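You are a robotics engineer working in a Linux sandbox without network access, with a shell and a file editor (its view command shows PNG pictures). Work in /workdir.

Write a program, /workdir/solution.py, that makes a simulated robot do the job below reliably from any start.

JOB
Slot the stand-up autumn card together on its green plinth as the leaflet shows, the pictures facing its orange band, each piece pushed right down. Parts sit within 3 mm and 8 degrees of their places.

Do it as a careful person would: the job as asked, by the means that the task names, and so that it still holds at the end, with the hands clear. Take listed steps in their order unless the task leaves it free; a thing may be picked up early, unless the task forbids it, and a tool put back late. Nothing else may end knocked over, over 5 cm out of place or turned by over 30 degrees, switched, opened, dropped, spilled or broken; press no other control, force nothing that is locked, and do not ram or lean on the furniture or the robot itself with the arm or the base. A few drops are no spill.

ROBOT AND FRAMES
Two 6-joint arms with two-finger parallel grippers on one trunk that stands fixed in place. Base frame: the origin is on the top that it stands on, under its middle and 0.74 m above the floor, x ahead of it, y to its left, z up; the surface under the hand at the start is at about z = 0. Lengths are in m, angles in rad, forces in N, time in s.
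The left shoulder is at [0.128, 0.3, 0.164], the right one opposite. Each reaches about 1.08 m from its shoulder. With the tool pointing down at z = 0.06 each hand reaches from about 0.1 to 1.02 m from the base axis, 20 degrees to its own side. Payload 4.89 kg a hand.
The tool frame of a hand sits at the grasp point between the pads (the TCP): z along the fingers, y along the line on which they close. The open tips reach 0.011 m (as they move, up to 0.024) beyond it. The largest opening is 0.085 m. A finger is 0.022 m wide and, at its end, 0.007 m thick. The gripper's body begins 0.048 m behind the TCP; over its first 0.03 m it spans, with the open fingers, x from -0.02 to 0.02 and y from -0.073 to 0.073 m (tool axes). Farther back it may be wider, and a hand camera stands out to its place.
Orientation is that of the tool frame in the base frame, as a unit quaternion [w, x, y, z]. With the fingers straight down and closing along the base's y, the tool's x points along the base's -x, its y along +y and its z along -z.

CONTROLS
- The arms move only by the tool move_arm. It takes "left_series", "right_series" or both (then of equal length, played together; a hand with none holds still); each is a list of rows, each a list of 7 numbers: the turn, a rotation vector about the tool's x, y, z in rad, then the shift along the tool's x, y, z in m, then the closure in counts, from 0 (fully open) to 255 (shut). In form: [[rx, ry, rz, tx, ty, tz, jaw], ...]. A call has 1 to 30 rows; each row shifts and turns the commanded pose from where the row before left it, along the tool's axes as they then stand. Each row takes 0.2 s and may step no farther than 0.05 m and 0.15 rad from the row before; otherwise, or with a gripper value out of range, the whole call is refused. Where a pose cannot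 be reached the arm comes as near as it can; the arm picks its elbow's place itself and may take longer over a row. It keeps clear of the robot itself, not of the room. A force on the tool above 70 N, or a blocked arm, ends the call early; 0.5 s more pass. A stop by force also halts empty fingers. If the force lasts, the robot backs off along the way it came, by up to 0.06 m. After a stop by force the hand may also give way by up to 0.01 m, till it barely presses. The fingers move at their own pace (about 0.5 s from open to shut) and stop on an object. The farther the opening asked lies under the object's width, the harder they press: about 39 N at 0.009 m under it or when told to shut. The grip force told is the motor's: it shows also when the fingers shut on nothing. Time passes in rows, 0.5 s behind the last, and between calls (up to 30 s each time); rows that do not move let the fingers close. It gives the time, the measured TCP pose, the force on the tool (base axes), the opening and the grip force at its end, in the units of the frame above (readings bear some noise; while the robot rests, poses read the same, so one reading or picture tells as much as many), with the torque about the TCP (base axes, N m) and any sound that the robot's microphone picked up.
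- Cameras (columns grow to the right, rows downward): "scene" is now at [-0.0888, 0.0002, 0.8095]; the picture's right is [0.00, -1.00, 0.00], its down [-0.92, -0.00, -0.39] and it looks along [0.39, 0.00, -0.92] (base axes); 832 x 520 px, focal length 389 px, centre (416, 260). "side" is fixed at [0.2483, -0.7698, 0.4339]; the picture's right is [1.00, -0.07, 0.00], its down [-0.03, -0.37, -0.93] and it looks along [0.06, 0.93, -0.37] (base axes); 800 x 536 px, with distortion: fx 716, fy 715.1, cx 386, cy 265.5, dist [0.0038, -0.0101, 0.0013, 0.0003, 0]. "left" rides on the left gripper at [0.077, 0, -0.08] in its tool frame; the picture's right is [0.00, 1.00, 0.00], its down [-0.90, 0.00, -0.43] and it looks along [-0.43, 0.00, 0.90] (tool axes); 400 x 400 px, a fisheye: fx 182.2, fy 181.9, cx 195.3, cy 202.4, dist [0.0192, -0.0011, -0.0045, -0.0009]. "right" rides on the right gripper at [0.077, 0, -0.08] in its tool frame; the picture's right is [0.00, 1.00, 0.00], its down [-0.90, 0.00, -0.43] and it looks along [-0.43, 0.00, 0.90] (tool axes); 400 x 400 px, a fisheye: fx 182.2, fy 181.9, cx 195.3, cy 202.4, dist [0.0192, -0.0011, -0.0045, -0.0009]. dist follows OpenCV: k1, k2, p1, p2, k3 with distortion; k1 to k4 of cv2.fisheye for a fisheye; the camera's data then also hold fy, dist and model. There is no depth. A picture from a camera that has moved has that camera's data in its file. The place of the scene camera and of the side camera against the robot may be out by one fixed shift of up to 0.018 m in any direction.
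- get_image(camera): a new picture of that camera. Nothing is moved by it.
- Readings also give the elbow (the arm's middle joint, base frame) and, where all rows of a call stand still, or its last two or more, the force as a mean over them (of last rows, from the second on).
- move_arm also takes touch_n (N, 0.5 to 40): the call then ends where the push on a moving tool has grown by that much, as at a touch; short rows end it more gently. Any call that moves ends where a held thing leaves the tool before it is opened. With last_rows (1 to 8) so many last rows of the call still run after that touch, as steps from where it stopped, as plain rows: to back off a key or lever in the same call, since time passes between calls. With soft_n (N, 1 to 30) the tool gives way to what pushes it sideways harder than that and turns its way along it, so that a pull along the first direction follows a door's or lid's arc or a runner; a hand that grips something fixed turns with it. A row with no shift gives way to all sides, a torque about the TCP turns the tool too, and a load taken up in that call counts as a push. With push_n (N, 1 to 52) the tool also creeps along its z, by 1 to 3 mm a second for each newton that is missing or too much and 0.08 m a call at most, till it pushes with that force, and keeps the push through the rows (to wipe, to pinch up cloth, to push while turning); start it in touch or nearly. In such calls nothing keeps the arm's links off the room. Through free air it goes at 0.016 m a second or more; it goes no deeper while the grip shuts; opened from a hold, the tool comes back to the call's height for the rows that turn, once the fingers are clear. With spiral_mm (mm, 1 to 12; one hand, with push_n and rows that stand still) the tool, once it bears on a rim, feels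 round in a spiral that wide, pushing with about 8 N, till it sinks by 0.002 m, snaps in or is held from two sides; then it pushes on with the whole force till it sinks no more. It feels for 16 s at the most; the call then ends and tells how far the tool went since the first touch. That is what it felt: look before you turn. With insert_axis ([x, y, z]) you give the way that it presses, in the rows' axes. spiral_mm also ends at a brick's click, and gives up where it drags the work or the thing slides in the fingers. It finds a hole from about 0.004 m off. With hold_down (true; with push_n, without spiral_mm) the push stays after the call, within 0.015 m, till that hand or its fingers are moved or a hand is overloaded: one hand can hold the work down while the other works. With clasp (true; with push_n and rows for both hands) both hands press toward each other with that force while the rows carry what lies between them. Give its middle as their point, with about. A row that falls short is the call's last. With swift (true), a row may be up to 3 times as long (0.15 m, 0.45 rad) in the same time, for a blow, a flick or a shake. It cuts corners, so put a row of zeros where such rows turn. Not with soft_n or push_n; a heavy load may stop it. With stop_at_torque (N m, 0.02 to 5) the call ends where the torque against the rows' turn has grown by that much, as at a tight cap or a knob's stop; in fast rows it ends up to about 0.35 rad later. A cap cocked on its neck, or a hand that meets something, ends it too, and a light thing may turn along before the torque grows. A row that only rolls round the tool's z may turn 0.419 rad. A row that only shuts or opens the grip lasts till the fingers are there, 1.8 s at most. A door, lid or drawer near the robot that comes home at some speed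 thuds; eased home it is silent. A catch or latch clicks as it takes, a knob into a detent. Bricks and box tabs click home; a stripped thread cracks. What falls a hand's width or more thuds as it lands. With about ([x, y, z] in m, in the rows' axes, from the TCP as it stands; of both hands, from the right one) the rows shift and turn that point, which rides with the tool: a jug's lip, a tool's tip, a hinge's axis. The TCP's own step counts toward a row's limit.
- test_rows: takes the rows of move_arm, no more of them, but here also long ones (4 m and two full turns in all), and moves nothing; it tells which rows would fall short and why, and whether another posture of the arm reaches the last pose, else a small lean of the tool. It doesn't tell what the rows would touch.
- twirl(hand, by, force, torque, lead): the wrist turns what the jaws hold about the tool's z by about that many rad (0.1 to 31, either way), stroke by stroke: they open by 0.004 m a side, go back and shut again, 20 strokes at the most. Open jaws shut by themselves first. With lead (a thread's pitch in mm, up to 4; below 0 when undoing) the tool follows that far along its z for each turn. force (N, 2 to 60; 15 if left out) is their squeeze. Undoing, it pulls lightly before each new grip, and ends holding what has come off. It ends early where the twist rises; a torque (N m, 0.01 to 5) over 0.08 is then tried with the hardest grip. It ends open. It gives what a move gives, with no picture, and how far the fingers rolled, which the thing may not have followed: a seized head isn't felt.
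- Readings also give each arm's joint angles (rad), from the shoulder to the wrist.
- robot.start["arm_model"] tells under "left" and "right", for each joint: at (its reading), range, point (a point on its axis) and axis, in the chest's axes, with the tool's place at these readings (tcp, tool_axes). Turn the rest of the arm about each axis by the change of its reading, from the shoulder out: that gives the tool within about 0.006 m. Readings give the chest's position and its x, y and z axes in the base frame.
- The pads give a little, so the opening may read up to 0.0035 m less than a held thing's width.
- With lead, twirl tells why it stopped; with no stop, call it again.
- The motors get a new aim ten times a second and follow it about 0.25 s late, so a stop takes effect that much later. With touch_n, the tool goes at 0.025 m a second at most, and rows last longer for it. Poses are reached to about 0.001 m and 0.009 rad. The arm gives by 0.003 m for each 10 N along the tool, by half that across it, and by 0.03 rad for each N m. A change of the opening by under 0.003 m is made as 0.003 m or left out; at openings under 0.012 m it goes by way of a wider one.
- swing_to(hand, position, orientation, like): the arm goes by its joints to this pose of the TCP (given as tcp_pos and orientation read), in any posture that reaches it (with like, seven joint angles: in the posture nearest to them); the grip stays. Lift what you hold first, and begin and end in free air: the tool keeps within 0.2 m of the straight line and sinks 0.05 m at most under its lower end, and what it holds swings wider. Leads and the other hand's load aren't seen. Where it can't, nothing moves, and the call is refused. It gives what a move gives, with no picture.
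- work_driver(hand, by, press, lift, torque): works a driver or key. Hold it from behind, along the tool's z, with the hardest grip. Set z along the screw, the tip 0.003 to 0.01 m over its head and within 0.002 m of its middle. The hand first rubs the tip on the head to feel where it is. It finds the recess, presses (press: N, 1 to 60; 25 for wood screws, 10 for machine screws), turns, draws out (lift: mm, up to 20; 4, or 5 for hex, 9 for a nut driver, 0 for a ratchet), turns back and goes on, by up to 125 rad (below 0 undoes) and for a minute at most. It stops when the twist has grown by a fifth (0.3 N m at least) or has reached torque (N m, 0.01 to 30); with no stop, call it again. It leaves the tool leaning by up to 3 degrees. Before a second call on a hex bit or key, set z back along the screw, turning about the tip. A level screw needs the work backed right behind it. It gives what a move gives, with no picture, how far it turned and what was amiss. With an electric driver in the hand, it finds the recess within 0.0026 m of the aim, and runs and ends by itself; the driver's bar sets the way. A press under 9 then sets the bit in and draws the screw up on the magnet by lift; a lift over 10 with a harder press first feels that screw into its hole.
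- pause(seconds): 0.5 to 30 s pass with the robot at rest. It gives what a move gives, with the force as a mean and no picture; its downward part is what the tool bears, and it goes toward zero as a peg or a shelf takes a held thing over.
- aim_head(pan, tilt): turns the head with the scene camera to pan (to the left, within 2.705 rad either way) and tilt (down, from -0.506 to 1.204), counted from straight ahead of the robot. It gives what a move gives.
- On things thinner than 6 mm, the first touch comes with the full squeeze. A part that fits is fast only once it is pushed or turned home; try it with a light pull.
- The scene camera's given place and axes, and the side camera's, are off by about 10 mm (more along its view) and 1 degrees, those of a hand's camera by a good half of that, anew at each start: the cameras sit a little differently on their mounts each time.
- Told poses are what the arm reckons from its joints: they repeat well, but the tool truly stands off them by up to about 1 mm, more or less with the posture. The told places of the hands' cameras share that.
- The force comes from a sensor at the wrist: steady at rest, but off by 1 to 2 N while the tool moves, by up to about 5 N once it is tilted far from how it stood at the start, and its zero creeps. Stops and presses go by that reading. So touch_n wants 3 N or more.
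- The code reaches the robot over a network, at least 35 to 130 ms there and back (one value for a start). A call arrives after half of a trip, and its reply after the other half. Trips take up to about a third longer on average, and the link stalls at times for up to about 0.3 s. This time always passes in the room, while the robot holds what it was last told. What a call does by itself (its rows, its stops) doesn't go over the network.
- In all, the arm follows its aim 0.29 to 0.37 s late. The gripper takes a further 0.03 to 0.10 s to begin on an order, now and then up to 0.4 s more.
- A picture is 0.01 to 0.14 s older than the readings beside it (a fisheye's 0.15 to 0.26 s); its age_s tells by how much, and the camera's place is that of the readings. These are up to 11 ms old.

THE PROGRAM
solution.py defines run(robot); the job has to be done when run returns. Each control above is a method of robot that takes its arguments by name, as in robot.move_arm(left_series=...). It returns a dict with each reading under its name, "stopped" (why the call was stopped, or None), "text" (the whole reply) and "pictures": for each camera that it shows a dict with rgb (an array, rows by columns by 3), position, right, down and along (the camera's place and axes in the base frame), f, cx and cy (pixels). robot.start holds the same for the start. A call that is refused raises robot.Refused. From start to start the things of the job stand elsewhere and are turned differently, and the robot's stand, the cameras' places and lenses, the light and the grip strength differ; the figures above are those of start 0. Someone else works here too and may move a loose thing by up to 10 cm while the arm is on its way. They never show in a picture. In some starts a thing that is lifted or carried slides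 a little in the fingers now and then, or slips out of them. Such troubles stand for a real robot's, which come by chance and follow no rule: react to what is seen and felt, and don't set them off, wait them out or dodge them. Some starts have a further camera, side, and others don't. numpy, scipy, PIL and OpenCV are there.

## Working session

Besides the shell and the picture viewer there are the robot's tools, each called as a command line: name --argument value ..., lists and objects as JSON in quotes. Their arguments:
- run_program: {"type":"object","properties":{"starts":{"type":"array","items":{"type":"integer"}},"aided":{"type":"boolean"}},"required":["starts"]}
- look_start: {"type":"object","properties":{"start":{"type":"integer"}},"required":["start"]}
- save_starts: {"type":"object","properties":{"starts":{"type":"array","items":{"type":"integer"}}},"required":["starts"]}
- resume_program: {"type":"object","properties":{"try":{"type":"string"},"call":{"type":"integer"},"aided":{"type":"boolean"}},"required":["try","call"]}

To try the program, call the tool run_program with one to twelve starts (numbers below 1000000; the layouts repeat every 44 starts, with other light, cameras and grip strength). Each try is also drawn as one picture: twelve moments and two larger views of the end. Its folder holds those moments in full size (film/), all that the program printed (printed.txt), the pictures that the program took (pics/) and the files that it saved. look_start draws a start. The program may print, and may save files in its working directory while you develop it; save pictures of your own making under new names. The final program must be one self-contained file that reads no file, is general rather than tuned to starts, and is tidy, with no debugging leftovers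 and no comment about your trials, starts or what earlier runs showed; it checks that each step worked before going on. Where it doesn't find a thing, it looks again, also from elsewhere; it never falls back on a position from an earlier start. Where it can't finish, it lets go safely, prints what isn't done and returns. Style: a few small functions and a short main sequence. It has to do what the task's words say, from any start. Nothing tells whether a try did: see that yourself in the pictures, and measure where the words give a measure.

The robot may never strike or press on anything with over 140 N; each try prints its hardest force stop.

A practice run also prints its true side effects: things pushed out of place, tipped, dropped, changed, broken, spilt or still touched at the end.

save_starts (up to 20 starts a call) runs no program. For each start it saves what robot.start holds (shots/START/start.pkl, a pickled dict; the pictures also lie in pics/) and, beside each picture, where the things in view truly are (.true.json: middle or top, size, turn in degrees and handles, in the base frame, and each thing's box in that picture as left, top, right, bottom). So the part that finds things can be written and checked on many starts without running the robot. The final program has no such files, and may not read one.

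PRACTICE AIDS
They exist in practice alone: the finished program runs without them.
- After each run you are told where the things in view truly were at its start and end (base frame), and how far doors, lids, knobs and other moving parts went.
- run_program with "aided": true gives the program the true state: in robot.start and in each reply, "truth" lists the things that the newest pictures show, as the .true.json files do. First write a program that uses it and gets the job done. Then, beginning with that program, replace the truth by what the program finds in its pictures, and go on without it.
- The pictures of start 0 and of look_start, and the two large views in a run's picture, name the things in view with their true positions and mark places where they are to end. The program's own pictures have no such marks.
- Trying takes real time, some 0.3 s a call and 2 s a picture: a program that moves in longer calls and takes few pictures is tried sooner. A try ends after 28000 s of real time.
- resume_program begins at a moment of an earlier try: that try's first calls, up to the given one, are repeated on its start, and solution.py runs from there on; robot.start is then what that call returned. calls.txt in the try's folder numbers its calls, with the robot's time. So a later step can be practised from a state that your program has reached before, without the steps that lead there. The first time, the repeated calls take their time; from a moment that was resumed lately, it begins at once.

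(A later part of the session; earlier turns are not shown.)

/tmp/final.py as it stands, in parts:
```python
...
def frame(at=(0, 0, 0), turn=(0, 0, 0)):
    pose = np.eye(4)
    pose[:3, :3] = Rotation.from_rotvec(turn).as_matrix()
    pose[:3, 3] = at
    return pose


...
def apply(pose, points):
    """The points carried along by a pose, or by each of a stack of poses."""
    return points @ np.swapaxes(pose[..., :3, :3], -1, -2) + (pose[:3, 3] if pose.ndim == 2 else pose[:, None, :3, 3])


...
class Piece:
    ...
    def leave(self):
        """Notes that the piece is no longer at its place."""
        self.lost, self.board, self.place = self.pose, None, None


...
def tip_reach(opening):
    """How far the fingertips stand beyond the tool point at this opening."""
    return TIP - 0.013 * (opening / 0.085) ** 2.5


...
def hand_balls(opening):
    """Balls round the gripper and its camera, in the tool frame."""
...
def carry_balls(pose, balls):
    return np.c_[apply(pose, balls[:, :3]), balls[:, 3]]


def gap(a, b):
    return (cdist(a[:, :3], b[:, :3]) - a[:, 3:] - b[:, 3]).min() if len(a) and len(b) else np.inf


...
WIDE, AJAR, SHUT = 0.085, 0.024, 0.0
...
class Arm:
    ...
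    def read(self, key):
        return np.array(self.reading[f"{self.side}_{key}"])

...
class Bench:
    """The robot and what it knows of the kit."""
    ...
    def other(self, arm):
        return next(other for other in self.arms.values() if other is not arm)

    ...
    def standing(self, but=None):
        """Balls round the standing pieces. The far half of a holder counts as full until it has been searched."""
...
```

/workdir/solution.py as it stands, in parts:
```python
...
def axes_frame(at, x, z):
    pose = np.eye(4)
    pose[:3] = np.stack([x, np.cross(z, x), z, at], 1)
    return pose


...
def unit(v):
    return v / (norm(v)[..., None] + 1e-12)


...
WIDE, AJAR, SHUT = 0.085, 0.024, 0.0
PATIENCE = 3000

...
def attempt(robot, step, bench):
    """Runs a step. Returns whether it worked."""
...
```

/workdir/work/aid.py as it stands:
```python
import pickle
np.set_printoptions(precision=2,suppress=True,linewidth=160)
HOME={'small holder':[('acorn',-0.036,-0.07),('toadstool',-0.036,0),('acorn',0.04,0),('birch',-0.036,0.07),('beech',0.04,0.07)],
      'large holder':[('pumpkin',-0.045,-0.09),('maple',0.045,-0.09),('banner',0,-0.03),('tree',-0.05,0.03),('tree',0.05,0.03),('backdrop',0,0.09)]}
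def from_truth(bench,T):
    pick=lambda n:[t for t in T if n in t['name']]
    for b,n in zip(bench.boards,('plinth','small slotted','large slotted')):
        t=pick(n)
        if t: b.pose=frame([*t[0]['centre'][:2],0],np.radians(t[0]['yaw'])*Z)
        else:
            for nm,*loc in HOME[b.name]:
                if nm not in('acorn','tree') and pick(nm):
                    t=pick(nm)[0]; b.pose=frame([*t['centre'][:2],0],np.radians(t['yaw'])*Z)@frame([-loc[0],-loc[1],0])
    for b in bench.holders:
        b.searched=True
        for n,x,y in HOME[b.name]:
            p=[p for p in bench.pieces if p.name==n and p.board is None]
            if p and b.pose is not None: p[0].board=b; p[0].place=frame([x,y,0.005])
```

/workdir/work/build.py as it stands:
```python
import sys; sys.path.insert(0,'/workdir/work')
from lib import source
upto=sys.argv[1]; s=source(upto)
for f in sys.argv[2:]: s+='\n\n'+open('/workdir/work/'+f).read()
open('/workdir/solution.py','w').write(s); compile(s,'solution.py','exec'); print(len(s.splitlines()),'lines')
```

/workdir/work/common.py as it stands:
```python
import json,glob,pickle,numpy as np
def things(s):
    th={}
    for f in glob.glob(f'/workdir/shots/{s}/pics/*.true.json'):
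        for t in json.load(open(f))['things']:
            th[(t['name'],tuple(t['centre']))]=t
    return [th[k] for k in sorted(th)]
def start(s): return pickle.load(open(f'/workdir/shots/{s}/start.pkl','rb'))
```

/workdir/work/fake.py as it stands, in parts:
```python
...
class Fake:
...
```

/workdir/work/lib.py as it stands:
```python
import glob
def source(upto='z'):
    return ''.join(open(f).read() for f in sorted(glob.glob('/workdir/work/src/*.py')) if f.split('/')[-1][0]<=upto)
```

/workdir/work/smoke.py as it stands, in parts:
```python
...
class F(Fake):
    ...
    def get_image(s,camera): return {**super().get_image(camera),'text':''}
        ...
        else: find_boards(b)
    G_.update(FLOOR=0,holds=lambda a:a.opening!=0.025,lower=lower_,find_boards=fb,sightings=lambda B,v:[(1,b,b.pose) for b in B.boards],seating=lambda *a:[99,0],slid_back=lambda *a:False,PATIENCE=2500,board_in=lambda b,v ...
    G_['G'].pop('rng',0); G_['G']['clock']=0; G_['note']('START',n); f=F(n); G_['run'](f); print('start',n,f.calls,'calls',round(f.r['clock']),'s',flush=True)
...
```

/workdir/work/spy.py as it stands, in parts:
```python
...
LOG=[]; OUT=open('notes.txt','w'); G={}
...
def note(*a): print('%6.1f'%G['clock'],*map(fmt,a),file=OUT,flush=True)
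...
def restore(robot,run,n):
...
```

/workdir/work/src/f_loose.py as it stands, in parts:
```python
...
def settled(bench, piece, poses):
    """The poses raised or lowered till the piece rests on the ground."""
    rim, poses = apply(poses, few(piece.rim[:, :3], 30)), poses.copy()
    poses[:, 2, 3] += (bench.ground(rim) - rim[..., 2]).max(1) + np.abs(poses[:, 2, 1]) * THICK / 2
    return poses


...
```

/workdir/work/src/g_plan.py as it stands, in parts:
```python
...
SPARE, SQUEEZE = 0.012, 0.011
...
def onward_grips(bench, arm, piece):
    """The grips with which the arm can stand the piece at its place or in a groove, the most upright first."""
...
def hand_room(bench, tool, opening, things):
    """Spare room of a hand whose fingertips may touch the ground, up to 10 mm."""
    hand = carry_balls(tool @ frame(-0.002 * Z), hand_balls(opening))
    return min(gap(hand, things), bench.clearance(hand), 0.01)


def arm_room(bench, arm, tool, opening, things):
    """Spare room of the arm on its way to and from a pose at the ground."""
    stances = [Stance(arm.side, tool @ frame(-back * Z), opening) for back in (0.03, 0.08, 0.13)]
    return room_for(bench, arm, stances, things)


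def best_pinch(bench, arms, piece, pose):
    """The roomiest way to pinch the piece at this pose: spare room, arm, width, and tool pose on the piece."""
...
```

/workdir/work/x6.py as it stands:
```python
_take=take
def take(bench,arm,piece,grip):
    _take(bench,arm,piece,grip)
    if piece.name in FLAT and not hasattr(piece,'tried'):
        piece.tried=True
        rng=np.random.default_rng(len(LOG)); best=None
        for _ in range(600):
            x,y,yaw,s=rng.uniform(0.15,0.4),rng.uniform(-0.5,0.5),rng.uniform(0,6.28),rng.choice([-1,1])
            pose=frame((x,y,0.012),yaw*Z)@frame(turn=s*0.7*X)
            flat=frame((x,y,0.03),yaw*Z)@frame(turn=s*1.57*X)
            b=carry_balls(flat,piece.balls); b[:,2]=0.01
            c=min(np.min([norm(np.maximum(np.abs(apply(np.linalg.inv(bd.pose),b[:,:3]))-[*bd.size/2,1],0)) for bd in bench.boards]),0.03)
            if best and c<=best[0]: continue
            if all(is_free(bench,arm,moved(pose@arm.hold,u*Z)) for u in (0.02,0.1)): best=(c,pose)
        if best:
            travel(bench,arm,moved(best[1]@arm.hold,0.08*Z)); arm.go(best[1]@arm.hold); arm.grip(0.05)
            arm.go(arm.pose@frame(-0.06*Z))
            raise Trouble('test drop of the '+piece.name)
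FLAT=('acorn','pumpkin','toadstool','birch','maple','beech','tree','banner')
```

```bash
cd /tmp; cat s26.out; cat s41.out; for d in $(ls -dt /tmp/sm[0-9]*/ | head -2); do echo $d; grep -v "  lower\|  shows\|  lean\|PLAN\|boards\|  check\|  calib\|  p[ial]\|FOUND\|test drop" $d/notes.txt | cut -c1-150 | head -40; done
```

```text
test drop of the acorn
the acorn cannot be passed to the left hand
the acorn cannot be passed to the left hand
the acorn cannot be passed to the left hand
the acorn cannot be passed to the left hand
the acorn cannot be passed to the left hand
the acorn cannot be passed to the left hand
the acorn cannot be passed to the left hand
the acorn cannot be passed to the left hand
the acorn cannot be passed to the left hand
the acorn cannot be passed to the left hand
the acorn cannot be passed to the left hand
the acorn cannot be passed to the left hand
the acorn cannot be passed to the left hand
the acorn cannot be passed to the left hand
the acorn cannot be passed to the left hand
the acorn cannot be passed to the left hand
the acorn cannot be passed to the left hand
the acorn cannot be passed to the left hand
the acorn cannot be passed to the left hand
the acorn cannot be passed to the left hand
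the acorn cannot be passed to the left hand
the acorn cannot be passed to the left hand
the acorn cannot be passed to the left hand
the acorn cannot be passed to the left hand
the acorn cannot be passed to the left hand
the acorn cannot be passed to the left hand
the acorn cannot be passed to the left hand
the acorn cannot be passed to the left hand
the acorn cannot be passed to the left hand
the acorn cannot be passed to the left hand
the acorn cannot be passed to the left hand
the acorn cannot be passed to the left hand
the acorn cannot be passed to the left hand
the acorn cannot be passed to the left hand
the acorn cannot be passed to the left hand
the acorn cannot be passed to the left hand
the acorn cannot be passed to the left hand
the acorn cannot be passed to the left hand
the acorn cannot be passed to the left hand
the acorn cannot be passed to the left hand
the acorn cannot be passed to the left hand
the acorn cannot be passed to the left hand
the acorn cannot be passed to the left hand
the acorn cannot be passed to the left hand
the acorn cannot be passed to the left hand
the acorn cannot be passed to the left hand
the acorn cannot be passed to the left hand
the acorn cannot be passed to the left hand
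the acorn cannot be passed to the left hand
the acorn cannot be passed to the left hand
the acorn cannot be passed to the left hand
the acorn cannot be passed to the left hand
the acorn cannot be passed to the left hand
the acorn cannot be passed to the left hand
the acorn cannot be passed to the left hand
the acorn cannot be passed to the left hand
the acorn cannot be passed to the left hand
the acorn cannot be passed to the left hand
the acorn cannot be passed to the left hand
the acorn cannot be passed to the left hand
the acorn cannot be passed to the left hand
the acorn cannot be passed to the left hand
the acorn cannot be passed to the left hand
the acorn cannot be passed to the left hand
the acorn cannot be passed to the left hand
the acorn cannot be passed to the left hand
the acorn cannot be passed to the left hand
the acorn cannot be passed to the left hand
the acorn cannot be passed to the left hand
the acorn cannot be passed to the left hand
the acorn cannot be passed to the left hand
the acorn cannot be passed to the left hand
the acorn cannot be passed to the left hand
the acorn cannot be passed to the left hand
the acorn cannot be passed to the left hand
the acorn cannot be passed to the left hand
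the acorn cannot be passed to the left hand
the acorn cannot be passed to the left hand
the acorn cannot be passed to the left hand
the acorn cannot be passed to the left hand
the acorn cannot be passed to the left hand
the acorn cannot be passed to the left hand
the acorn cannot be passed to the left hand
the acorn cannot be passed to the left hand
the acorn cannot be passed to the left hand
the acorn cannot be passed to the left hand
the acorn cannot be passed to the left hand
the acorn cannot be passed to the left hand
the acorn cannot be passed to the left hand
the acorn cannot be passed to the left hand
the acorn cannot be passed to the left hand
the acorn cannot be passed to the left hand
the acorn cannot be passed to the left hand
the acorn cannot be passed to the left hand
the acorn cannot be passed to the left hand
the acorn cannot be passed to the left hand
the acorn cannot be passed to the left hand
the acorn cannot be passed to the left hand
the acorn cannot be passed to the left hand
the acorn cannot be passed to the left hand
the acorn cannot be passed to the left hand
the acorn cannot be passed to the left hand
the acorn cannot be passed to the left hand
the acorn cannot be passed to the left hand
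the acorn cannot be passed to the left hand
the acorn cannot be passed to the left hand
the acorn cannot be passed to the left hand
the acorn cannot be passed to the left hand
the acorn cannot be passed to the left hand
the acorn cannot be passed to the left hand
the acorn cannot be passed to the left hand
the acorn cannot be passed to the left hand
the acorn cannot be passed to the left hand
the acorn cannot be passed to the left hand
the acorn cannot be passed to the left hand
the acorn cannot be passed to the left hand
the acorn cannot be passed to the left hand
the acorn cannot be passed to the left hand
the acorn cannot be passed to the left hand
the acorn cannot be passed to the left hand
the acorn cannot be passed to the left hand
the acorn cannot be passed to the left hand
the acorn cannot be passed to the left hand
the acorn cannot be passed to the left hand
the acorn cannot be passed to the left hand
the acorn cannot be passed to the left hand
the acorn cannot be passed to the left hand
the acorn cannot be passed to the left hand
the job has taken too long
Not fitted: acorn, acorn, pumpkin, toadstool, birch, maple, beech, backdrop, tree, tree, banner.
start 41 935 calls 2529 s
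/tmp/sm8890/
   0.0 START 41
  89.1 TROUBLE 67 the acorn cannot be passed to the left hand
 108.1 TROUBLE 82 the acorn cannot be passed to the left hand
 127.1 TROUBLE 97 the acorn cannot be passed to the left hand
 146.1 TROUBLE 112 the acorn cannot be passed to the left hand
 165.1 TROUBLE 127 the acorn cannot be passed to the left hand
 184.1 TROUBLE 142 the acorn cannot be passed to the left hand
 203.1 TROUBLE 157 the acorn cannot be passed to the left hand
 222.1 TROUBLE 172 the acorn cannot be passed to the left hand
 241.1 TROUBLE 187 the acorn cannot be passed to the left hand
 260.1 TROUBLE 202 the acorn cannot be passed to the left hand
 279.1 TROUBLE 217 the acorn cannot be passed to the left hand
 298.1 TROUBLE 232 the acorn cannot be passed to the left hand
 317.1 TROUBLE 247 the acorn cannot be passed to the left hand
 336.1 TROUBLE 262 the acorn cannot be passed to the left hand
 355.1 TROUBLE 277 the acorn cannot be passed to the left hand
 374.1 TROUBLE 292 the acorn cannot be passed to the left hand
 392.9 TROUBLE 307 the acorn cannot be passed to the left hand
 411.9 TROUBLE 322 the acorn cannot be passed to the left hand
 430.9 TROUBLE 337 the acorn cannot be passed to the left hand
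 449.9 TROUBLE 352 the acorn cannot be passed to the left hand
 468.9 TROUBLE 367 the acorn cannot be passed to the left hand
 487.9 TROUBLE 382 the acorn cannot be passed to the left hand
 506.9 TROUBLE 397 the acorn cannot be passed to the left hand
 525.9 TROUBLE 412 the acorn cannot be passed to the left hand
 544.9 TROUBLE 427 the acorn cannot be passed to the left hand
 563.9 TROUBLE 442 the acorn cannot be passed to the left hand
 582.9 TROUBLE 457 the acorn cannot be passed to the left hand
 601.7 TROUBLE 472 the acorn cannot be passed to the left hand
 620.7 TROUBLE 487 the acorn cannot be passed to the left hand
 639.7 TROUBLE 502 the acorn cannot be passed to the left hand
 658.7 TROUBLE 517 the acorn cannot be passed to the left hand
 677.7 TROUBLE 532 the acorn cannot be passed to the left hand
 696.7 TROUBLE 547 the acorn cannot be passed to the left hand
 715.7 TROUBLE 562 the acorn cannot be passed to the left hand
 734.7 TROUBLE 577 the acorn cannot be passed to the left hand
 753.7 TROUBLE 592 the acorn cannot be passed to the left hand
 772.7 TROUBLE 607 the acorn cannot be passed to the left hand
 791.5 TROUBLE 622 the acorn cannot be passed to the left hand
 810.3 TROUBLE 637 the acorn cannot be passed to the left hand
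/tmp/sm8889/
   0.0 START 26
  54.8 SLIDE 5.00 [40.  0.  0.]
 129.8 TROUBLE 91 the acorn cannot be passed to the left hand
 148.8 TROUBLE 106 the acorn cannot be passed to the left hand
 167.8 TROUBLE 121 the acorn cannot be passed to the left hand
 186.8 TROUBLE 136 the acorn cannot be passed to the left hand
 205.8 TROUBLE 151 the acorn cannot be passed to the left hand
 224.8 TROUBLE 166 the acorn cannot be passed to the left hand
 243.6 TROUBLE 181 the acorn cannot be passed to the left hand
 262.6 TROUBLE 196 the acorn cannot be passed to the left hand
 281.4 TROUBLE 211 the acorn cannot be passed to the left hand
 300.4 TROUBLE 226 the acorn cannot be passed to the left hand
 319.4 TROUBLE 241 the acorn cannot be passed to the left hand
 338.4 TROUBLE 256 the acorn cannot be passed to the left hand
 357.2 TROUBLE 271 the acorn cannot be passed to the left hand
 376.2 TROUBLE 286 the acorn cannot be passed to the left hand
 395.0 TROUBLE 301 the acorn cannot be passed to the left hand
 414.0 TROUBLE 316 the acorn cannot be passed to the left hand
 433.0 TROUBLE 331 the acorn cannot be passed to the left hand
 452.0 TROUBLE 346 the acorn cannot be passed to the left hand
 470.8 TROUBLE 361 the acorn cannot be passed to the left hand
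 489.8 TROUBLE 376 the acorn cannot be passed to the left hand
 508.6 TROUBLE 391 the acorn cannot be passed to the left hand
 527.6 TROUBLE 406 the acorn cannot be passed to the left hand
 546.6 TROUBLE 421 the acorn cannot be passed to the left hand
 565.6 TROUBLE 436 the acorn cannot be passed to the left hand
 584.6 TROUBLE 451 the acorn cannot be passed to the left hand
 603.6 TROUBLE 466 the acorn cannot be passed to the left hand
 622.6 TROUBLE 481 the acorn cannot be passed to the left hand
 641.6 TROUBLE 496 the acorn cannot be passed to the left hand
 660.6 TROUBLE 511 the acorn cannot be passed to the left hand
 679.4 TROUBLE 526 the acorn cannot be passed to the left hand
 698.4 TROUBLE 541 the acorn cannot be passed to the left hand
 717.4 TROUBLE 556 the acorn cannot be passed to the left hand
 736.4 TROUBLE 571 the acorn cannot be passed to the left hand
 755.4 TROUBLE 586 the acorn cannot be passed to the left hand
 774.4 TROUBLE 601 the acorn cannot be passed to the left hand
 793.4 TROUBLE 616 the acorn cannot be passed to the left hand
 812.2 TROUBLE 631 the acorn cannot be passed to the left hand
 831.0 TROUBLE 646 the acorn cannot be passed to the left hand
```

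```bash
cd /workdir/work; pkill -f smoke.py; cat > x10.py <<'E'
_meeting=meeting
def meeting(bench,giver):
    try: return _meeting(bench,giver)
    except Trouble:
        taker=bench.other(giver); pin=carry_balls(giver.hold,hand_balls(giver.opening+SQUEEZE))
        print(giver.piece.name,giver.opening,np.round(giver.hold,3),[round(gap(pin,carry_balls(g,hand_balls(AJAR)))*1e3,1) for g in onward_grips(bench,taker,giver.piece)])
        raise SystemExit
E
EXTRA="x6.py x10.py" timeout 400 python smoke.py 41 | tail -12; grep "pinch\|wedge" $(ls -dt /tmp/sm[0-9]*/ | head -1)/notes.txt
```

```text
test drop of the acorn
acorn 0.05 [[-1.    0.   -0.    0.  ]
 [ 0.    1.   -0.    0.  ]
 [ 0.   -0.   -1.    0.05]
 [ 0.    0.    0.    1.  ]] [np.float64(-84.0), np.float64(-66.9), np.float64(-66.9), np.float64(-66.9), np.float64(-66.9), np.float64(-49.9), np.float64(-49.9), np.float64(-49.9), np.float64(-49.9), np.float64(-33.1), np.float64(-33.1), np.float64(-33.1), np.float64(-33.1), np.float64(-38.9), np.float64(-38.9), np.float64(-38.9), np.float64(-16.6)]
```

```bash
cd /workdir/work; sed -i 's/a.opening!=0.025/a.opening not in(0.025,0.05)/; s/PATIENCE=2500/PATIENCE=5000/' smoke.py
(EXTRA="x6.py x10.py" timeout 500 python smoke.py 26 > /tmp/s26.out 2>&1 &) ; EXTRA="x6.py x10.py" timeout 500 python smoke.py 41 > /tmp/s41.out 2>&1; sleep 20; for n in 26 41; do uniq -c /tmp/s$n.out | tail -22; done; for d in $(ls -dt /tmp/sm[0-9]*/ | head -2); do grep -h "wedged\|PINCH" $d/notes.txt | head -20; done
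```

```text
      1 <string>:1220: RuntimeWarning: invalid value encountered in arccos
      1 <string>:1220: RuntimeWarning: invalid value encountered in arccos
      2 test drop of the acorn
      1 test drop of the pumpkin
      1 test drop of the toadstool
      1 test drop of the birch
      1 test drop of the maple
      1 test drop of the beech
      1 test drop of the tree
      6 the tree is not in the left hand
      1 test drop of the tree
     63 the tree is not in the left hand
      1 the job has taken too long
      1 Not fitted: tree, banner.
      1 start 41 2234 calls 5010 s
 172.6 PINCH acorn 3.02 right
 185.8   wedged 0.00
 282.4 PINCH pumpkin 4.17 left
 297.7   wedged 14.23
 571.9 PINCH maple 0.32 left
 589.6   wedged 0.00
 718.2 PINCH beech 3.56 right
 732.4   wedged 0.00
 868.6 PINCH tree 5.00 left
 923.9 PINCH tree 5.00 left
 979.4 PINCH tree 5.00 left
1035.1 PINCH tree 5.00 left
1093.6 PINCH tree 5.00 left
1152.5 PINCH tree 5.00 left
1309.1 PINCH tree 5.00 left
1365.0 PINCH tree 5.00 left
1423.1 PINCH tree 5.00 left
1479.6 PINCH tree -16.70 left
1496.1 PINCH tree 5.00 left
1554.4 PINCH tree 5.00 left
 216.7 PINCH acorn 3.02 right
 230.1   wedged 0.00
 332.6 PINCH pumpkin 4.17 left
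 347.7   wedged 14.23
 639.8 PINCH maple -18.48 left
 661.5 PINCH maple 4.84 left
 677.1   wedged 0.00
 797.1 PINCH beech -176.34 right
 825.8 PINCH beech -176.34 right
 855.3 PINCH beech -176.34 right
 884.8 PINCH beech -176.34 right
 914.3 PINCH beech -176.34 right
 943.8 PINCH beech -176.34 right
 973.3 PINCH beech -176.34 right
1002.8 PINCH beech -176.34 right
1032.3 PINCH beech -176.34 right
1061.8 PINCH beech -176.34 right
1091.3 PINCH beech -176.34 right
1120.8 PINCH beech -176.34 right
1150.3 PINCH beech -176.34 right
```

```bash
cd /tmp; for d in $(ls -dt /tmp/sm[0-9]*/ | head -1); do grep -h -B6 "wedged" $d/notes.txt | cut -c1-150| head -30; done; for d in $(ls -dt /tmp/sm[0-9]*/ | head -2 | tail -1); do grep -h -A12 "^ 79[0-9].. FOUND" $d/notes.txt | cut -c1-150| head -20; done
```

```text
 172.6 FOUND acorn 99 14.20 [ 325.5 -478.2    1.5] [180.  90.]
 172.6   place table [ 311.7 -461.5    1.5]
 172.6 PLAN acorn right -78.10 -0.15
 172.6 PINCH acorn 3.02 right
 180.4   pinch depth [-0.  -0.   1.5]
 185.8   pinch 25.12 14.00 0 0.68 [0. 0. 0.]
 185.8   wedged 0.00
--
 282.4 FOUND pumpkin 99 15.80 [315.5 490.5   1.5] [ 0. 90.]
 282.4   place table [322.8 515.7   1.5]
 282.4 PLAN pumpkin left -78.10 -0.15
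 282.4 PINCH pumpkin 4.17 left
 289.6   pinch depth [ 0.  -0.   1.5]
 295.0   pinch 45.50 34.33 0 -0.23 [0. 0. 0.]
 297.7   wedged 14.23
--
 571.9 FOUND maple 99 21.24 [389.5 125.   16.5] [180.  90.]
 571.9   place table [417.6  90.6  16.5]
 571.9 PLAN maple right -63.10 0.00
 571.9 PINCH maple 0.32 left
 581.5   pinch depth [-0.   0.   1.5]
 586.9   pinch 55.65 44.67 0 -0.77 [0. 0. 0.]
 589.6   wedged 0.00
--
 718.2 FOUND beech 99 19.80 [ 300.8 -571.3    1.5] [nan 90.]
 718.2   place table [ 255.8 -576.7    1.5]
 718.2 PLAN beech right -134.72 0.60
 718.2 PINCH beech 3.56 right
 727.0   pinch depth [0.  0.  1.5]
 732.4   pinch 35.25 24.33 0 0.26 [0. 0. 0.]
 797.1 FOUND beech 99 19.80 [ 208.9 -481.5    1.5] [nan 90.]
 797.1   place table [ 163.9 -487.     1.5]
 797.1 PLAN beech right -97.43 0.60
 797.1 PINCH beech -176.34 right
 797.1 TROUBLE 581 the beech lies hemmed in
 825.8   check acorn 99 0
 825.8   check acorn 99 0
 825.8   check pumpkin 99 0
 825.8   check toadstool 99 0
 825.8   check birch 99 0
 825.8   check maple 99 0
 825.8 PLAN beech right -97.43 0.60
 825.8 PINCH beech -176.34 right
```

```bash
cd /workdir/work; cat > t38.py <<'E'
import sys; sys.path.insert(0,'/workdir/work')
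from fake import *
from lib import source
G_={}; exec(source('z'),G_); exec(open('/workdir/work/aid.py').read(),G_); globals().update({k:v for k,v in G_.items() if k[0]!='_'}); G_['note']=lambda *a:None
n=int(sys.argv[1]); b=Bench(Fake(n)); from_truth(b,things(n))
for a in b.arms.values(): a.calibrated=True
rng=np.random.default_rng(0)
for p in (b.pieces[0],b.pieces[8]):
  p.leave(); things_=b.standing()
  for k in range(25):
    P=settled(b,p,(frame((rng.uniform(0.2,0.4),rng.uniform(-0.5,0.5),0),rng.uniform(0,7)*Z)@frame(turn=np.pi/2*X)@frame(-p.centre))[None])[0]
    room,arm,width,grip=best_pinch(b,list(b.arms.values()),p,P)
    if room<-0.001: continue
    start=P@grip; tip=tip_reach(width)*Z; axis=-Y*np.sign(apply(np.linalg.inv(grip),p.centre)[0]); out=[]
    for ang in (0.45,0.3,0.15):
        end=start@frame(tip-(0.001+0.014*np.sin(ang))*Z,ang*axis)@frame(-tip)
        out.append((round(hand_room(b,end,width,things_)*1e3,1),round(arm_room(b,arm,end,width,things_)*1e3,1)))
    print(p.name,np.round(P[:3,3],2),round(room*1e3,1),arm.side,np.round(apply(np.linalg.inv(grip),p.centre)*1e3),np.array(out).tolist())
E
time python t38.py 26
```

```text
acorn [ 0.32 -0.21  0.02] 0.6 right [ 9. -0. 22.] [[0.2, -0.7], [0.2, -1.8], [0.9, -3.6]]
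acorn [ 0.39 -0.46  0.  ] 3.0 right [-9.  0. 22.] [[5.8, -17.0], [5.1, 2.0], [4.1, 5.0]]
acorn [ 0.26 -0.06  0.02] 3.0 right [ 9. -0. 22.] [[5.8, 5.0], [5.1, 5.0], [4.1, 5.0]]
acorn [ 0.31 -0.1   0.  ] 3.0 right [ 9. -0. 22.] [[5.8, 5.0], [5.1, 5.0], [4.1, 5.0]]
acorn [ 0.32 -0.1   0.  ] 3.0 right [ 9. -0. 22.] [[5.8, 5.0], [5.1, 5.0], [4.1, 5.0]]
acorn [0.33 0.01 0.  ] 3.0 left [ 9. -0. 22.] [[5.8, 5.0], [5.1, 5.0], [4.1, 5.0]]
acorn [0.29 0.41 0.  ] 3.0 left [ 9. -0. 22.] [[5.8, -61.3], [5.1, -23.8], [4.1, 5.0]]
acorn [ 0.31 -0.18  0.  ] 3.0 right [ 9. -0. 22.] [[0.2, 5.0], [5.1, 5.0], [4.1, 5.0]]
acorn [ 0.4  -0.28  0.  ] -0.9 right [-9.  0. 22.] [[5.8, -23.4], [5.1, -4.1], [4.1, 5.0]]
acorn [ 0.27 -0.37  0.02] 3.0 right [ 9. -0. 22.] [[2.4, -102.2], [1.6, -80.0], [1.5, -26.7]]
acorn [0.3  0.43 0.  ] 3.0 left [ 9. -0. 22.] [[5.8, -3.3], [5.1, 5.0], [4.1, 5.0]]
tree [0.34 0.06 0.  ] 5.0 left [19. -0. 17.] [[5.8, 5.0], [5.1, 5.0], [4.1, 5.0]]
tree [ 0.44 -0.37  0.  ] -0.7 right [-19.   0.  17.] [[3.9, -22.7], [4.1, -4.7], [2.9, 0.6]]
tree [ 0.31 -0.02  0.  ] 2.1 right [19. -0. 17.] [[5.8, 5.0], [5.1, 5.0], [4.1, 5.0]]
tree [ 0.3  -0.    0.02] 5.0 right [19. -0. 17.] [[5.8, 5.0], [5.1, 5.0], [4.1, 5.0]]
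tree [ 0.25 -0.02  0.02] 5.0 right [19. -0. 17.] [[5.8, 5.0], [5.1, 5.0], [4.1, 5.0]]
tree [0.33 0.29 0.02] 5.0 left [19. -0. 17.] [[-16.3, -0.1], [-3.0, 5.0], [4.1, 5.0]]
tree [0.27 0.46 0.  ] 3.6 left [19. -0. 17.] [[5.8, -107.8], [5.1, -74.6], [4.1, -11.5]]
tree [ 0.4  -0.04  0.  ] -0.4 right [19. -0. 17.] [[5.8, -14.7], [5.1, -3.4], [4.1, 1.3]]
real	0m2.498s
user	0m2.395s
sys	0m0.132s
```

```bash
cd /workdir/work; cat > x11.py <<'E'
def run(robot):
    robot,b,arm=restore(robot,'028_start41',385); LOG.clear()
    piece=[p for p in b.pieces if p.board is None][0]
    z=unit(np.array([54.6,11.9,0])); piece.lost=axes_frame([0.3516,0.3002,0.0165],np.cross(-Z,z),z)
    try:
        while not b.overdue:
            if attempt(robot,take_stock,b):
                if all(p.fitted for p in b.pieces): break
                attempt(robot,assemble,b)
        attempt(robot,withdraw,b); robot.get_image(camera='scene')
    except Exception: note(traceback.format_exc())
    note('END',G['n'],sum(p.fitted for p in b.pieces))
    pickle.dump(LOG,open('log.pkl','wb'))
E
python build.py z spy.py x11.py; sed -i 's/^PATIENCE = 3000/PATIENCE = 1700/' ../solution.py; grep -n "^ *385\|^385" ../runs/028_start41/calls.txt | cut -c1-120
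```

```text
1867 lines
385:385 662.7 s get_image
```

resume_program --try "028_start41" --call 385 --aided true

```text
start 41: the program ran to its end; ended at 1360 s after 394 calls; force stops 0; side effects: none; picture: runs/032_start41/film.png
truly, at the start (base frame, m): green slotted plinth middle [0.265, -0.036, 0.007], turned -50.0 degrees; yellow birch leaf cut-out middle [0.367, -0.247, 0.046], turned -90.0 degrees; red maple leaf cut-out middle [0.218, 0.214, 0.044], turned -90.0 degrees; green beech leaf cut-out middle [0.366, -0.323, 0.047], turned -90.0 degrees; acorn cut-out middle [0.227, -0.246, 0.029], turned -90.0 degrees; acorn cut-out middle [0.296, -0.323, 0.029], turned -90.0 degrees; pumpkin cut-out middle [0.218, 0.304, 0.031], turned -90.0 degrees; toadstool cut-out middle [0.297, -0.247, 0.031], turned -90.0 degrees; woodgrain backdrop middle [0.398, 0.26, 0.053], turned -90.0 degrees; tree panel middle [0.34, 0.315, 0.063], turned -90.0 degrees; tree panel middle [0.34, 0.215, 0.063], turned -90.0 degrees; greeting banner middle [0.278, 0.259, 0.02], turned -90.0 degrees; leaflet middle [0.556, 0.041, 0.133], turned -96.0 degrees; small slotted holder middle [0.297, -0.283, 0.008], turned -90.0 degrees; blue birch mask middle [0.446, -0.418, 0.016], turned -65.0 degrees; large slotted holder middle [0.308, 0.259, 0.008], turned -90.0 degrees
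truly, at the end (base frame, m): green slotted plinth middle [0.265, -0.038, 0.007], turned -50.0 degrees; yellow birch leaf cut-out middle [0.223, -0.002, 0.045], turned -50.0 degrees; red maple leaf cut-out middle [0.258, -0.044, 0.043], turned -50.0 degrees; green beech leaf cut-out middle [0.291, -0.087, 0.046], turned -50.0 degrees; acorn cut-out middle [0.276, -0.123, 0.028], turned -50.0 degrees; acorn cut-out middle [0.183, -0.013, 0.028], turned -51.0 degrees; pumpkin cut-out middle [0.213, -0.048, 0.03], turned -50.0 degrees; toadstool cut-out middle [0.246, -0.087, 0.03], turned -50.0 degrees; woodgrain backdrop middle [0.298, -0.011, 0.052], turned -50.0 degrees; tree panel middle [0.345, -0.075, 0.072], turned 40.0 degrees; tree panel middle [0.243, 0.047, 0.072], turned 40.0 degrees; greeting banner middle [0.281, -0.026, 0.119], turned -50.0 degrees; blue large acorn mask middle [0.388, -0.438, 0.016], turned -105.0 degrees; blue birch mask middle [0.446, -0.418, 0.016], turned -65.0 degrees; small slotted holder middle [0.296, -0.283, 0.008], turned -91.0 degrees; blue beech mask middle [0.44, -0.466, 0.016], turned -80.0 degrees
the right arm did not arrive: stopped in row 8 (right hand): the held thing left the tool; the commanded pose is now the measured one
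```

```bash
cd /workdir/runs/032_start41; grep -v "  see\|  lower\|  check\|HELD" notes.txt | cut -c1-170 | head -70
```

```text
 683.8 OFF birch d=[ 0.8 -4.6 -0. ] yaw-0 tilt4 z[0.004, 0.086]
 683.8 OFF backdrop d=[ 0.7 -3.2  0.5] yaw-0 tilt1 z[0.004, 0.099]
 683.8 OFF tree d=[-3.1 -1.7 -0. ] yaw-0 tilt0 z[0.014, 0.13]
 691.7 OFF backdrop d=[0.5 0.4 0.5] yaw-0 tilt1 z[0.004, 0.099]
 691.7 OFF tree d=[ 0.5 -1.4 -0. ] yaw-0 tilt0 z[0.014, 0.13]
 704.9 OFF backdrop d=[ 1.2 -0.9  0.5] yaw-0 tilt1 z[0.004, 0.099]
 746.2 OFF backdrop d=[ 0.3 -3.3  0.5] yaw-0 tilt1 z[0.004, 0.099]
 746.2 OFF tree d=[-3.1 -1.3 -0. ] yaw-0 tilt0 z[0.014, 0.13]
 804.3 FOUND tree 125.60 31.96 [406.3 312.   17.3] [179.6  90.4]
 804.3   place table [351.7 300.   16.5]
 804.3 PLAN tree left -240.19 0.60
 804.3 PINCH tree 5.00 left
 827.6   pinch depth [-0.8  0.3  3.1]
 834.9   pinch 61.00 60.90 28. -0.47 [ 0.7 -0.7  3.5]
 837.9   wedged 20.45
 858.5   passed 3.20 [ 1.3 -1.   0. ] [1.2 0.  1. ] [0.  0.2 0.9]
 907.6   again tree 64.41 48.53
 907.6 PLAN tree right 5.00 0.00
 917.2   shows tree 47.41
 939.6 OFF backdrop d=[ 0.5 -0.2  0.5] yaw-0 tilt1 z[0.004, 0.099]
 939.6 OFF tree d=[ 0.1 -1.4 -0. ] yaw-0 tilt0 z[0.014, 0.13]
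 939.6   lean 1.01
 975.4 STOP 547 stopped in row 8 (right hand): the held thing left the tool; the commanded pose is now the measured one
 975.4 TROUBLE 547 the right arm did not arrive: stopped in row 8 (right hand): the held thing left the tool; the commanded pose is now the measured one
 986.6 OFF tree d=[ 0.3  0.8 -0. ] yaw-0 tilt0 z[0.014, 0.13]
1040.8 OFF backdrop d=[ 0.1 -1.2  0.5] yaw-0 tilt0 z[0.004, 0.099]
1051.7   back tree small holder -36.47 -42.20 156
1126.4 FOUND tree 96.63 31.96 [ 344.7 -127.8   13.7] [169.6  80.1]
1126.4   place table [ 370.5 -176.4    2.7]
1126.4 PLAN tree right -44.00 0.30
1126.4 PINCH tree 5.00 right
1145.5   pinch depth [0.5 1.1 3. ]
1152.6   pinch 61.00 60.90 28.4 -0.80 [ 0.6 -1.3  2.7]
1155.5   wedged 20.45
1170.8   passed 3.20 [ 1.2 -0.1  4.2] [ 1.8 -0.6 -0.8] [ 0.2 -0.7  0.3]
1186.5 OFF beech d=[-1.3 -4.  -0. ] yaw-0 tilt3 z[0.004, 0.088]
1186.5 OFF tree d=[-2.4  0.2 -0. ] yaw-0 tilt0 z[0.014, 0.13]
1208.7   again tree 73.04 56.24
1208.7 PLAN tree left 5.00 0.00
1213.5   shows tree 40.36
1236.7 OFF backdrop d=[-0.5 -0.1  0.5] yaw+0 tilt0 z[0.004, 0.099]
1236.7 OFF tree d=[-0.9  0.2 -0. ] yaw+0 tilt0 z[0.014, 0.13]
1236.7   lean 0.08
1254.5 PLAN banner left 5.00 0.00
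1261.3 OFF tree d=[-0.2  1.1 -0. ] yaw-0 tilt0 z[0.014, 0.13]
1261.3 OFF tree d=[-0.6  0.6 -0. ] yaw-0 tilt0 z[0.014, 0.13]
1261.3   shows banner 54.47
1273.4   lean 0.20
1302.6 OFF backdrop d=[ 0.6 -1.3  0.5] yaw+0 tilt0 z[0.004, 0.099]
1302.6 OFF tree d=[-0.8 -0.8 -0. ] yaw+0 tilt0 z[0.014, 0.13]
1311.1 OFF backdrop d=[0.4 0.2 0.5] yaw+0 tilt0 z[0.004, 0.099]
1323.2 OFF backdrop d=[ 1.3 -1.   0.5] yaw-0 tilt0 z[0.004, 0.099]
1323.2 OFF tree d=[-0.2 -1.5 -0. ] yaw-0 tilt0 z[0.014, 0.13]
1360.3 OFF acorn d=[-2.  -3.2  0. ] yaw-1 tilt0 z[0.004, 0.052]
1360.3 OFF toadstool d=[-2.8 -2.3  0. ] yaw-1 tilt0 z[0.004, 0.056]
1360.3 OFF beech d=[-2.4 -5.3 -0. ] yaw-1 tilt4 z[0.004, 0.088]
1360.3 OFF backdrop d=[-0.3 -3.2  0.5] yaw-1 tilt0 z[0.004, 0.099]
1360.3 OFF tree d=[-1.3  0.1 -0. ] yaw-1 tilt0 z[0.014, 0.13]
1360.3 OFF tree d=[-4.1  1.1 -0. ] yaw-1 tilt0 z[0.014, 0.13]
1360.3 END 779 11
```

```bash
cd /workdir/work; awk 'length>120 && !/note\(/ {print FILENAME":"FNR": "$0}' src/*.py; sed -n '/^def likeness/,/^    best = /p' src/e_see.py
```

```text
src/b_kit.py:25:     "maple": outline(FOOT + [4, 17.7, 4, 29.7, 8.2, 28.8, 17, 30.7, 21, 34, 20.6, 38.2, 24.8, 41.3, 28.3, 51.3, 21, 56.4,
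src/b_kit.py:27:                      FOOT + [4, 17.7, 4, 32, 6, 34.4, 13, 34.5, 20.7, 37.4, 24.8, 43.6, 25.2, 48.6, 28.3, 58, 22.3, 59.6,
src/b_kit.py:31:     "backdrop": outline([48, 0, 50, 3, 50, 10, 95, 10, 95, 95, 83.7, 95, 81.7, 92, 81.7, 60, 78.3, 60, 78.3, 92, 76.3, 95]),
src/e_see.py:72:         marks += [(x + t, y, board.top, *X, DARK) for t in np.linspace(-1, 1, int(length / 0.006) + 1) * (length / 2 - 0.004)]
src/e_see.py:153:     values, shares = fit(sights, seeming, [*table_values(pose), *np.zeros(6)], [0.03, 0.03, 0.3] + [0.006] * 3 + [0.012] * 3,
src/e_see.py:176:     rims = [part("row", 0, side * depth / 2, width, 0) + part("column", side * width / 2, 0, 0, depth) for side in (-1, 1)]
src/f_find.py:64:     poses = sorted((pose for pose in poses if is_free(bench, arm, pose)), key=lambda pose: joints_for(arm.side, pose)[5])
src/f_find.py:102:             best = max(best, fit_board(view, board, pose @ frame(shift * X), things, (12, 6, 3, 1.5)), key=lambda fit: fit[1])
src/f_find.py:148:         finds += [(score, piece, holder, place) for piece in scores for score, place in zip(scores[piece], places[piece])]
src/f_find.py:152:         if piece.board is None and score > 5 and gap(carry_balls(holder.pose @ place, piece.balls), bench.standing()) > 0:
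src/f_loose.py:40:         """How well poses match. It counts for one if the piece stands as it was held, or on the ground, or in a slot."""
src/f_loose.py:46:                 * (1 - np.clip(40 * (afloat - 0.002), 0, 0.3)) * (1 + 0.2 * upright * (poses[:, :3, 0] @ piece.lost[:3, 0])))
src/f_loose.py:141:                                   x0=np.zeros(6), popsize=6, maxiter=35, tol=0.002, recombination=0.9, mutation=(0.4, 0.8),
src/f_loose.py:168:     finds = [polish(evidence.merit, piece, pose, 0.007) for pose in distinct(piece, candidates(evidence, near, 0.03), 3)]
src/f_loose.py:193:     places = [(board, place) for board in bench.boards for turn in (0, np.pi) for place in groove_places(board, piece, turn)]
src/f_loose.py:194:     for board, place in [(bench.plinth, piece.goal)] + sorted(places, key=lambda spot: distance(spot[0].pose @ spot[1], pose)):
src/g_plan.py:154:         presses.append((min(room, room_for(bench, arm, stances, things)) - 0.005 * overreach(arm, poses), arm, poses[0]))
src/h_fit.py:104:     """Lowers the held piece toward a height over the goal, rubbing where it sticks. Returns whether it got far enough."""
src/h_fit.py:245:             room, arm, pose = max((best_press(bench, [spot, spot + shift], bench.standing()) for spot in spots), key=FIRST)
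def likeness(board, maps, flip):
    """For each cell, how well the board matches if it lies there along the rows."""
    def part(name, x, y, width, height):
        mean = cv2.blur(maps[name], (max(1, round(width / CELL)), max(1, round(height / CELL))))
        return np.roll(mean, (-round(flip * y / CELL), -round(flip * x / CELL)), (0, 1))

    width, depth = board.size
    slots = [part("line", x, y, length, 0) for x, y, length in board.slots]
    rims = [part("row", 0, side * depth / 2, width, 0) + part("column", side * width / 2, 0, 0, depth) for side in (-1, 1)]
    colour = part("green" if board.name == "plinth" else "wood", 0, 0, width, depth)
    return (np.mean(slots, 0) + np.sum(rims, 0) / 4 + colour) / 3


def spot_boards(view, boards):
    """Where in the picture each board matches best: a list of (likeness, pose)."""
    flat, valid = from_above(view, 0.015)
    red, green, blue = cv2.split(flat)
    layers = np.dstack([flat, valid * ((green > red) & (green > blue + 0.12)),
                        valid * ((red > green + 0.12) & (green > blue + 0.05)), valid]).astype(np.float32)
    best = [(0.0, None)] * len(boards)
```

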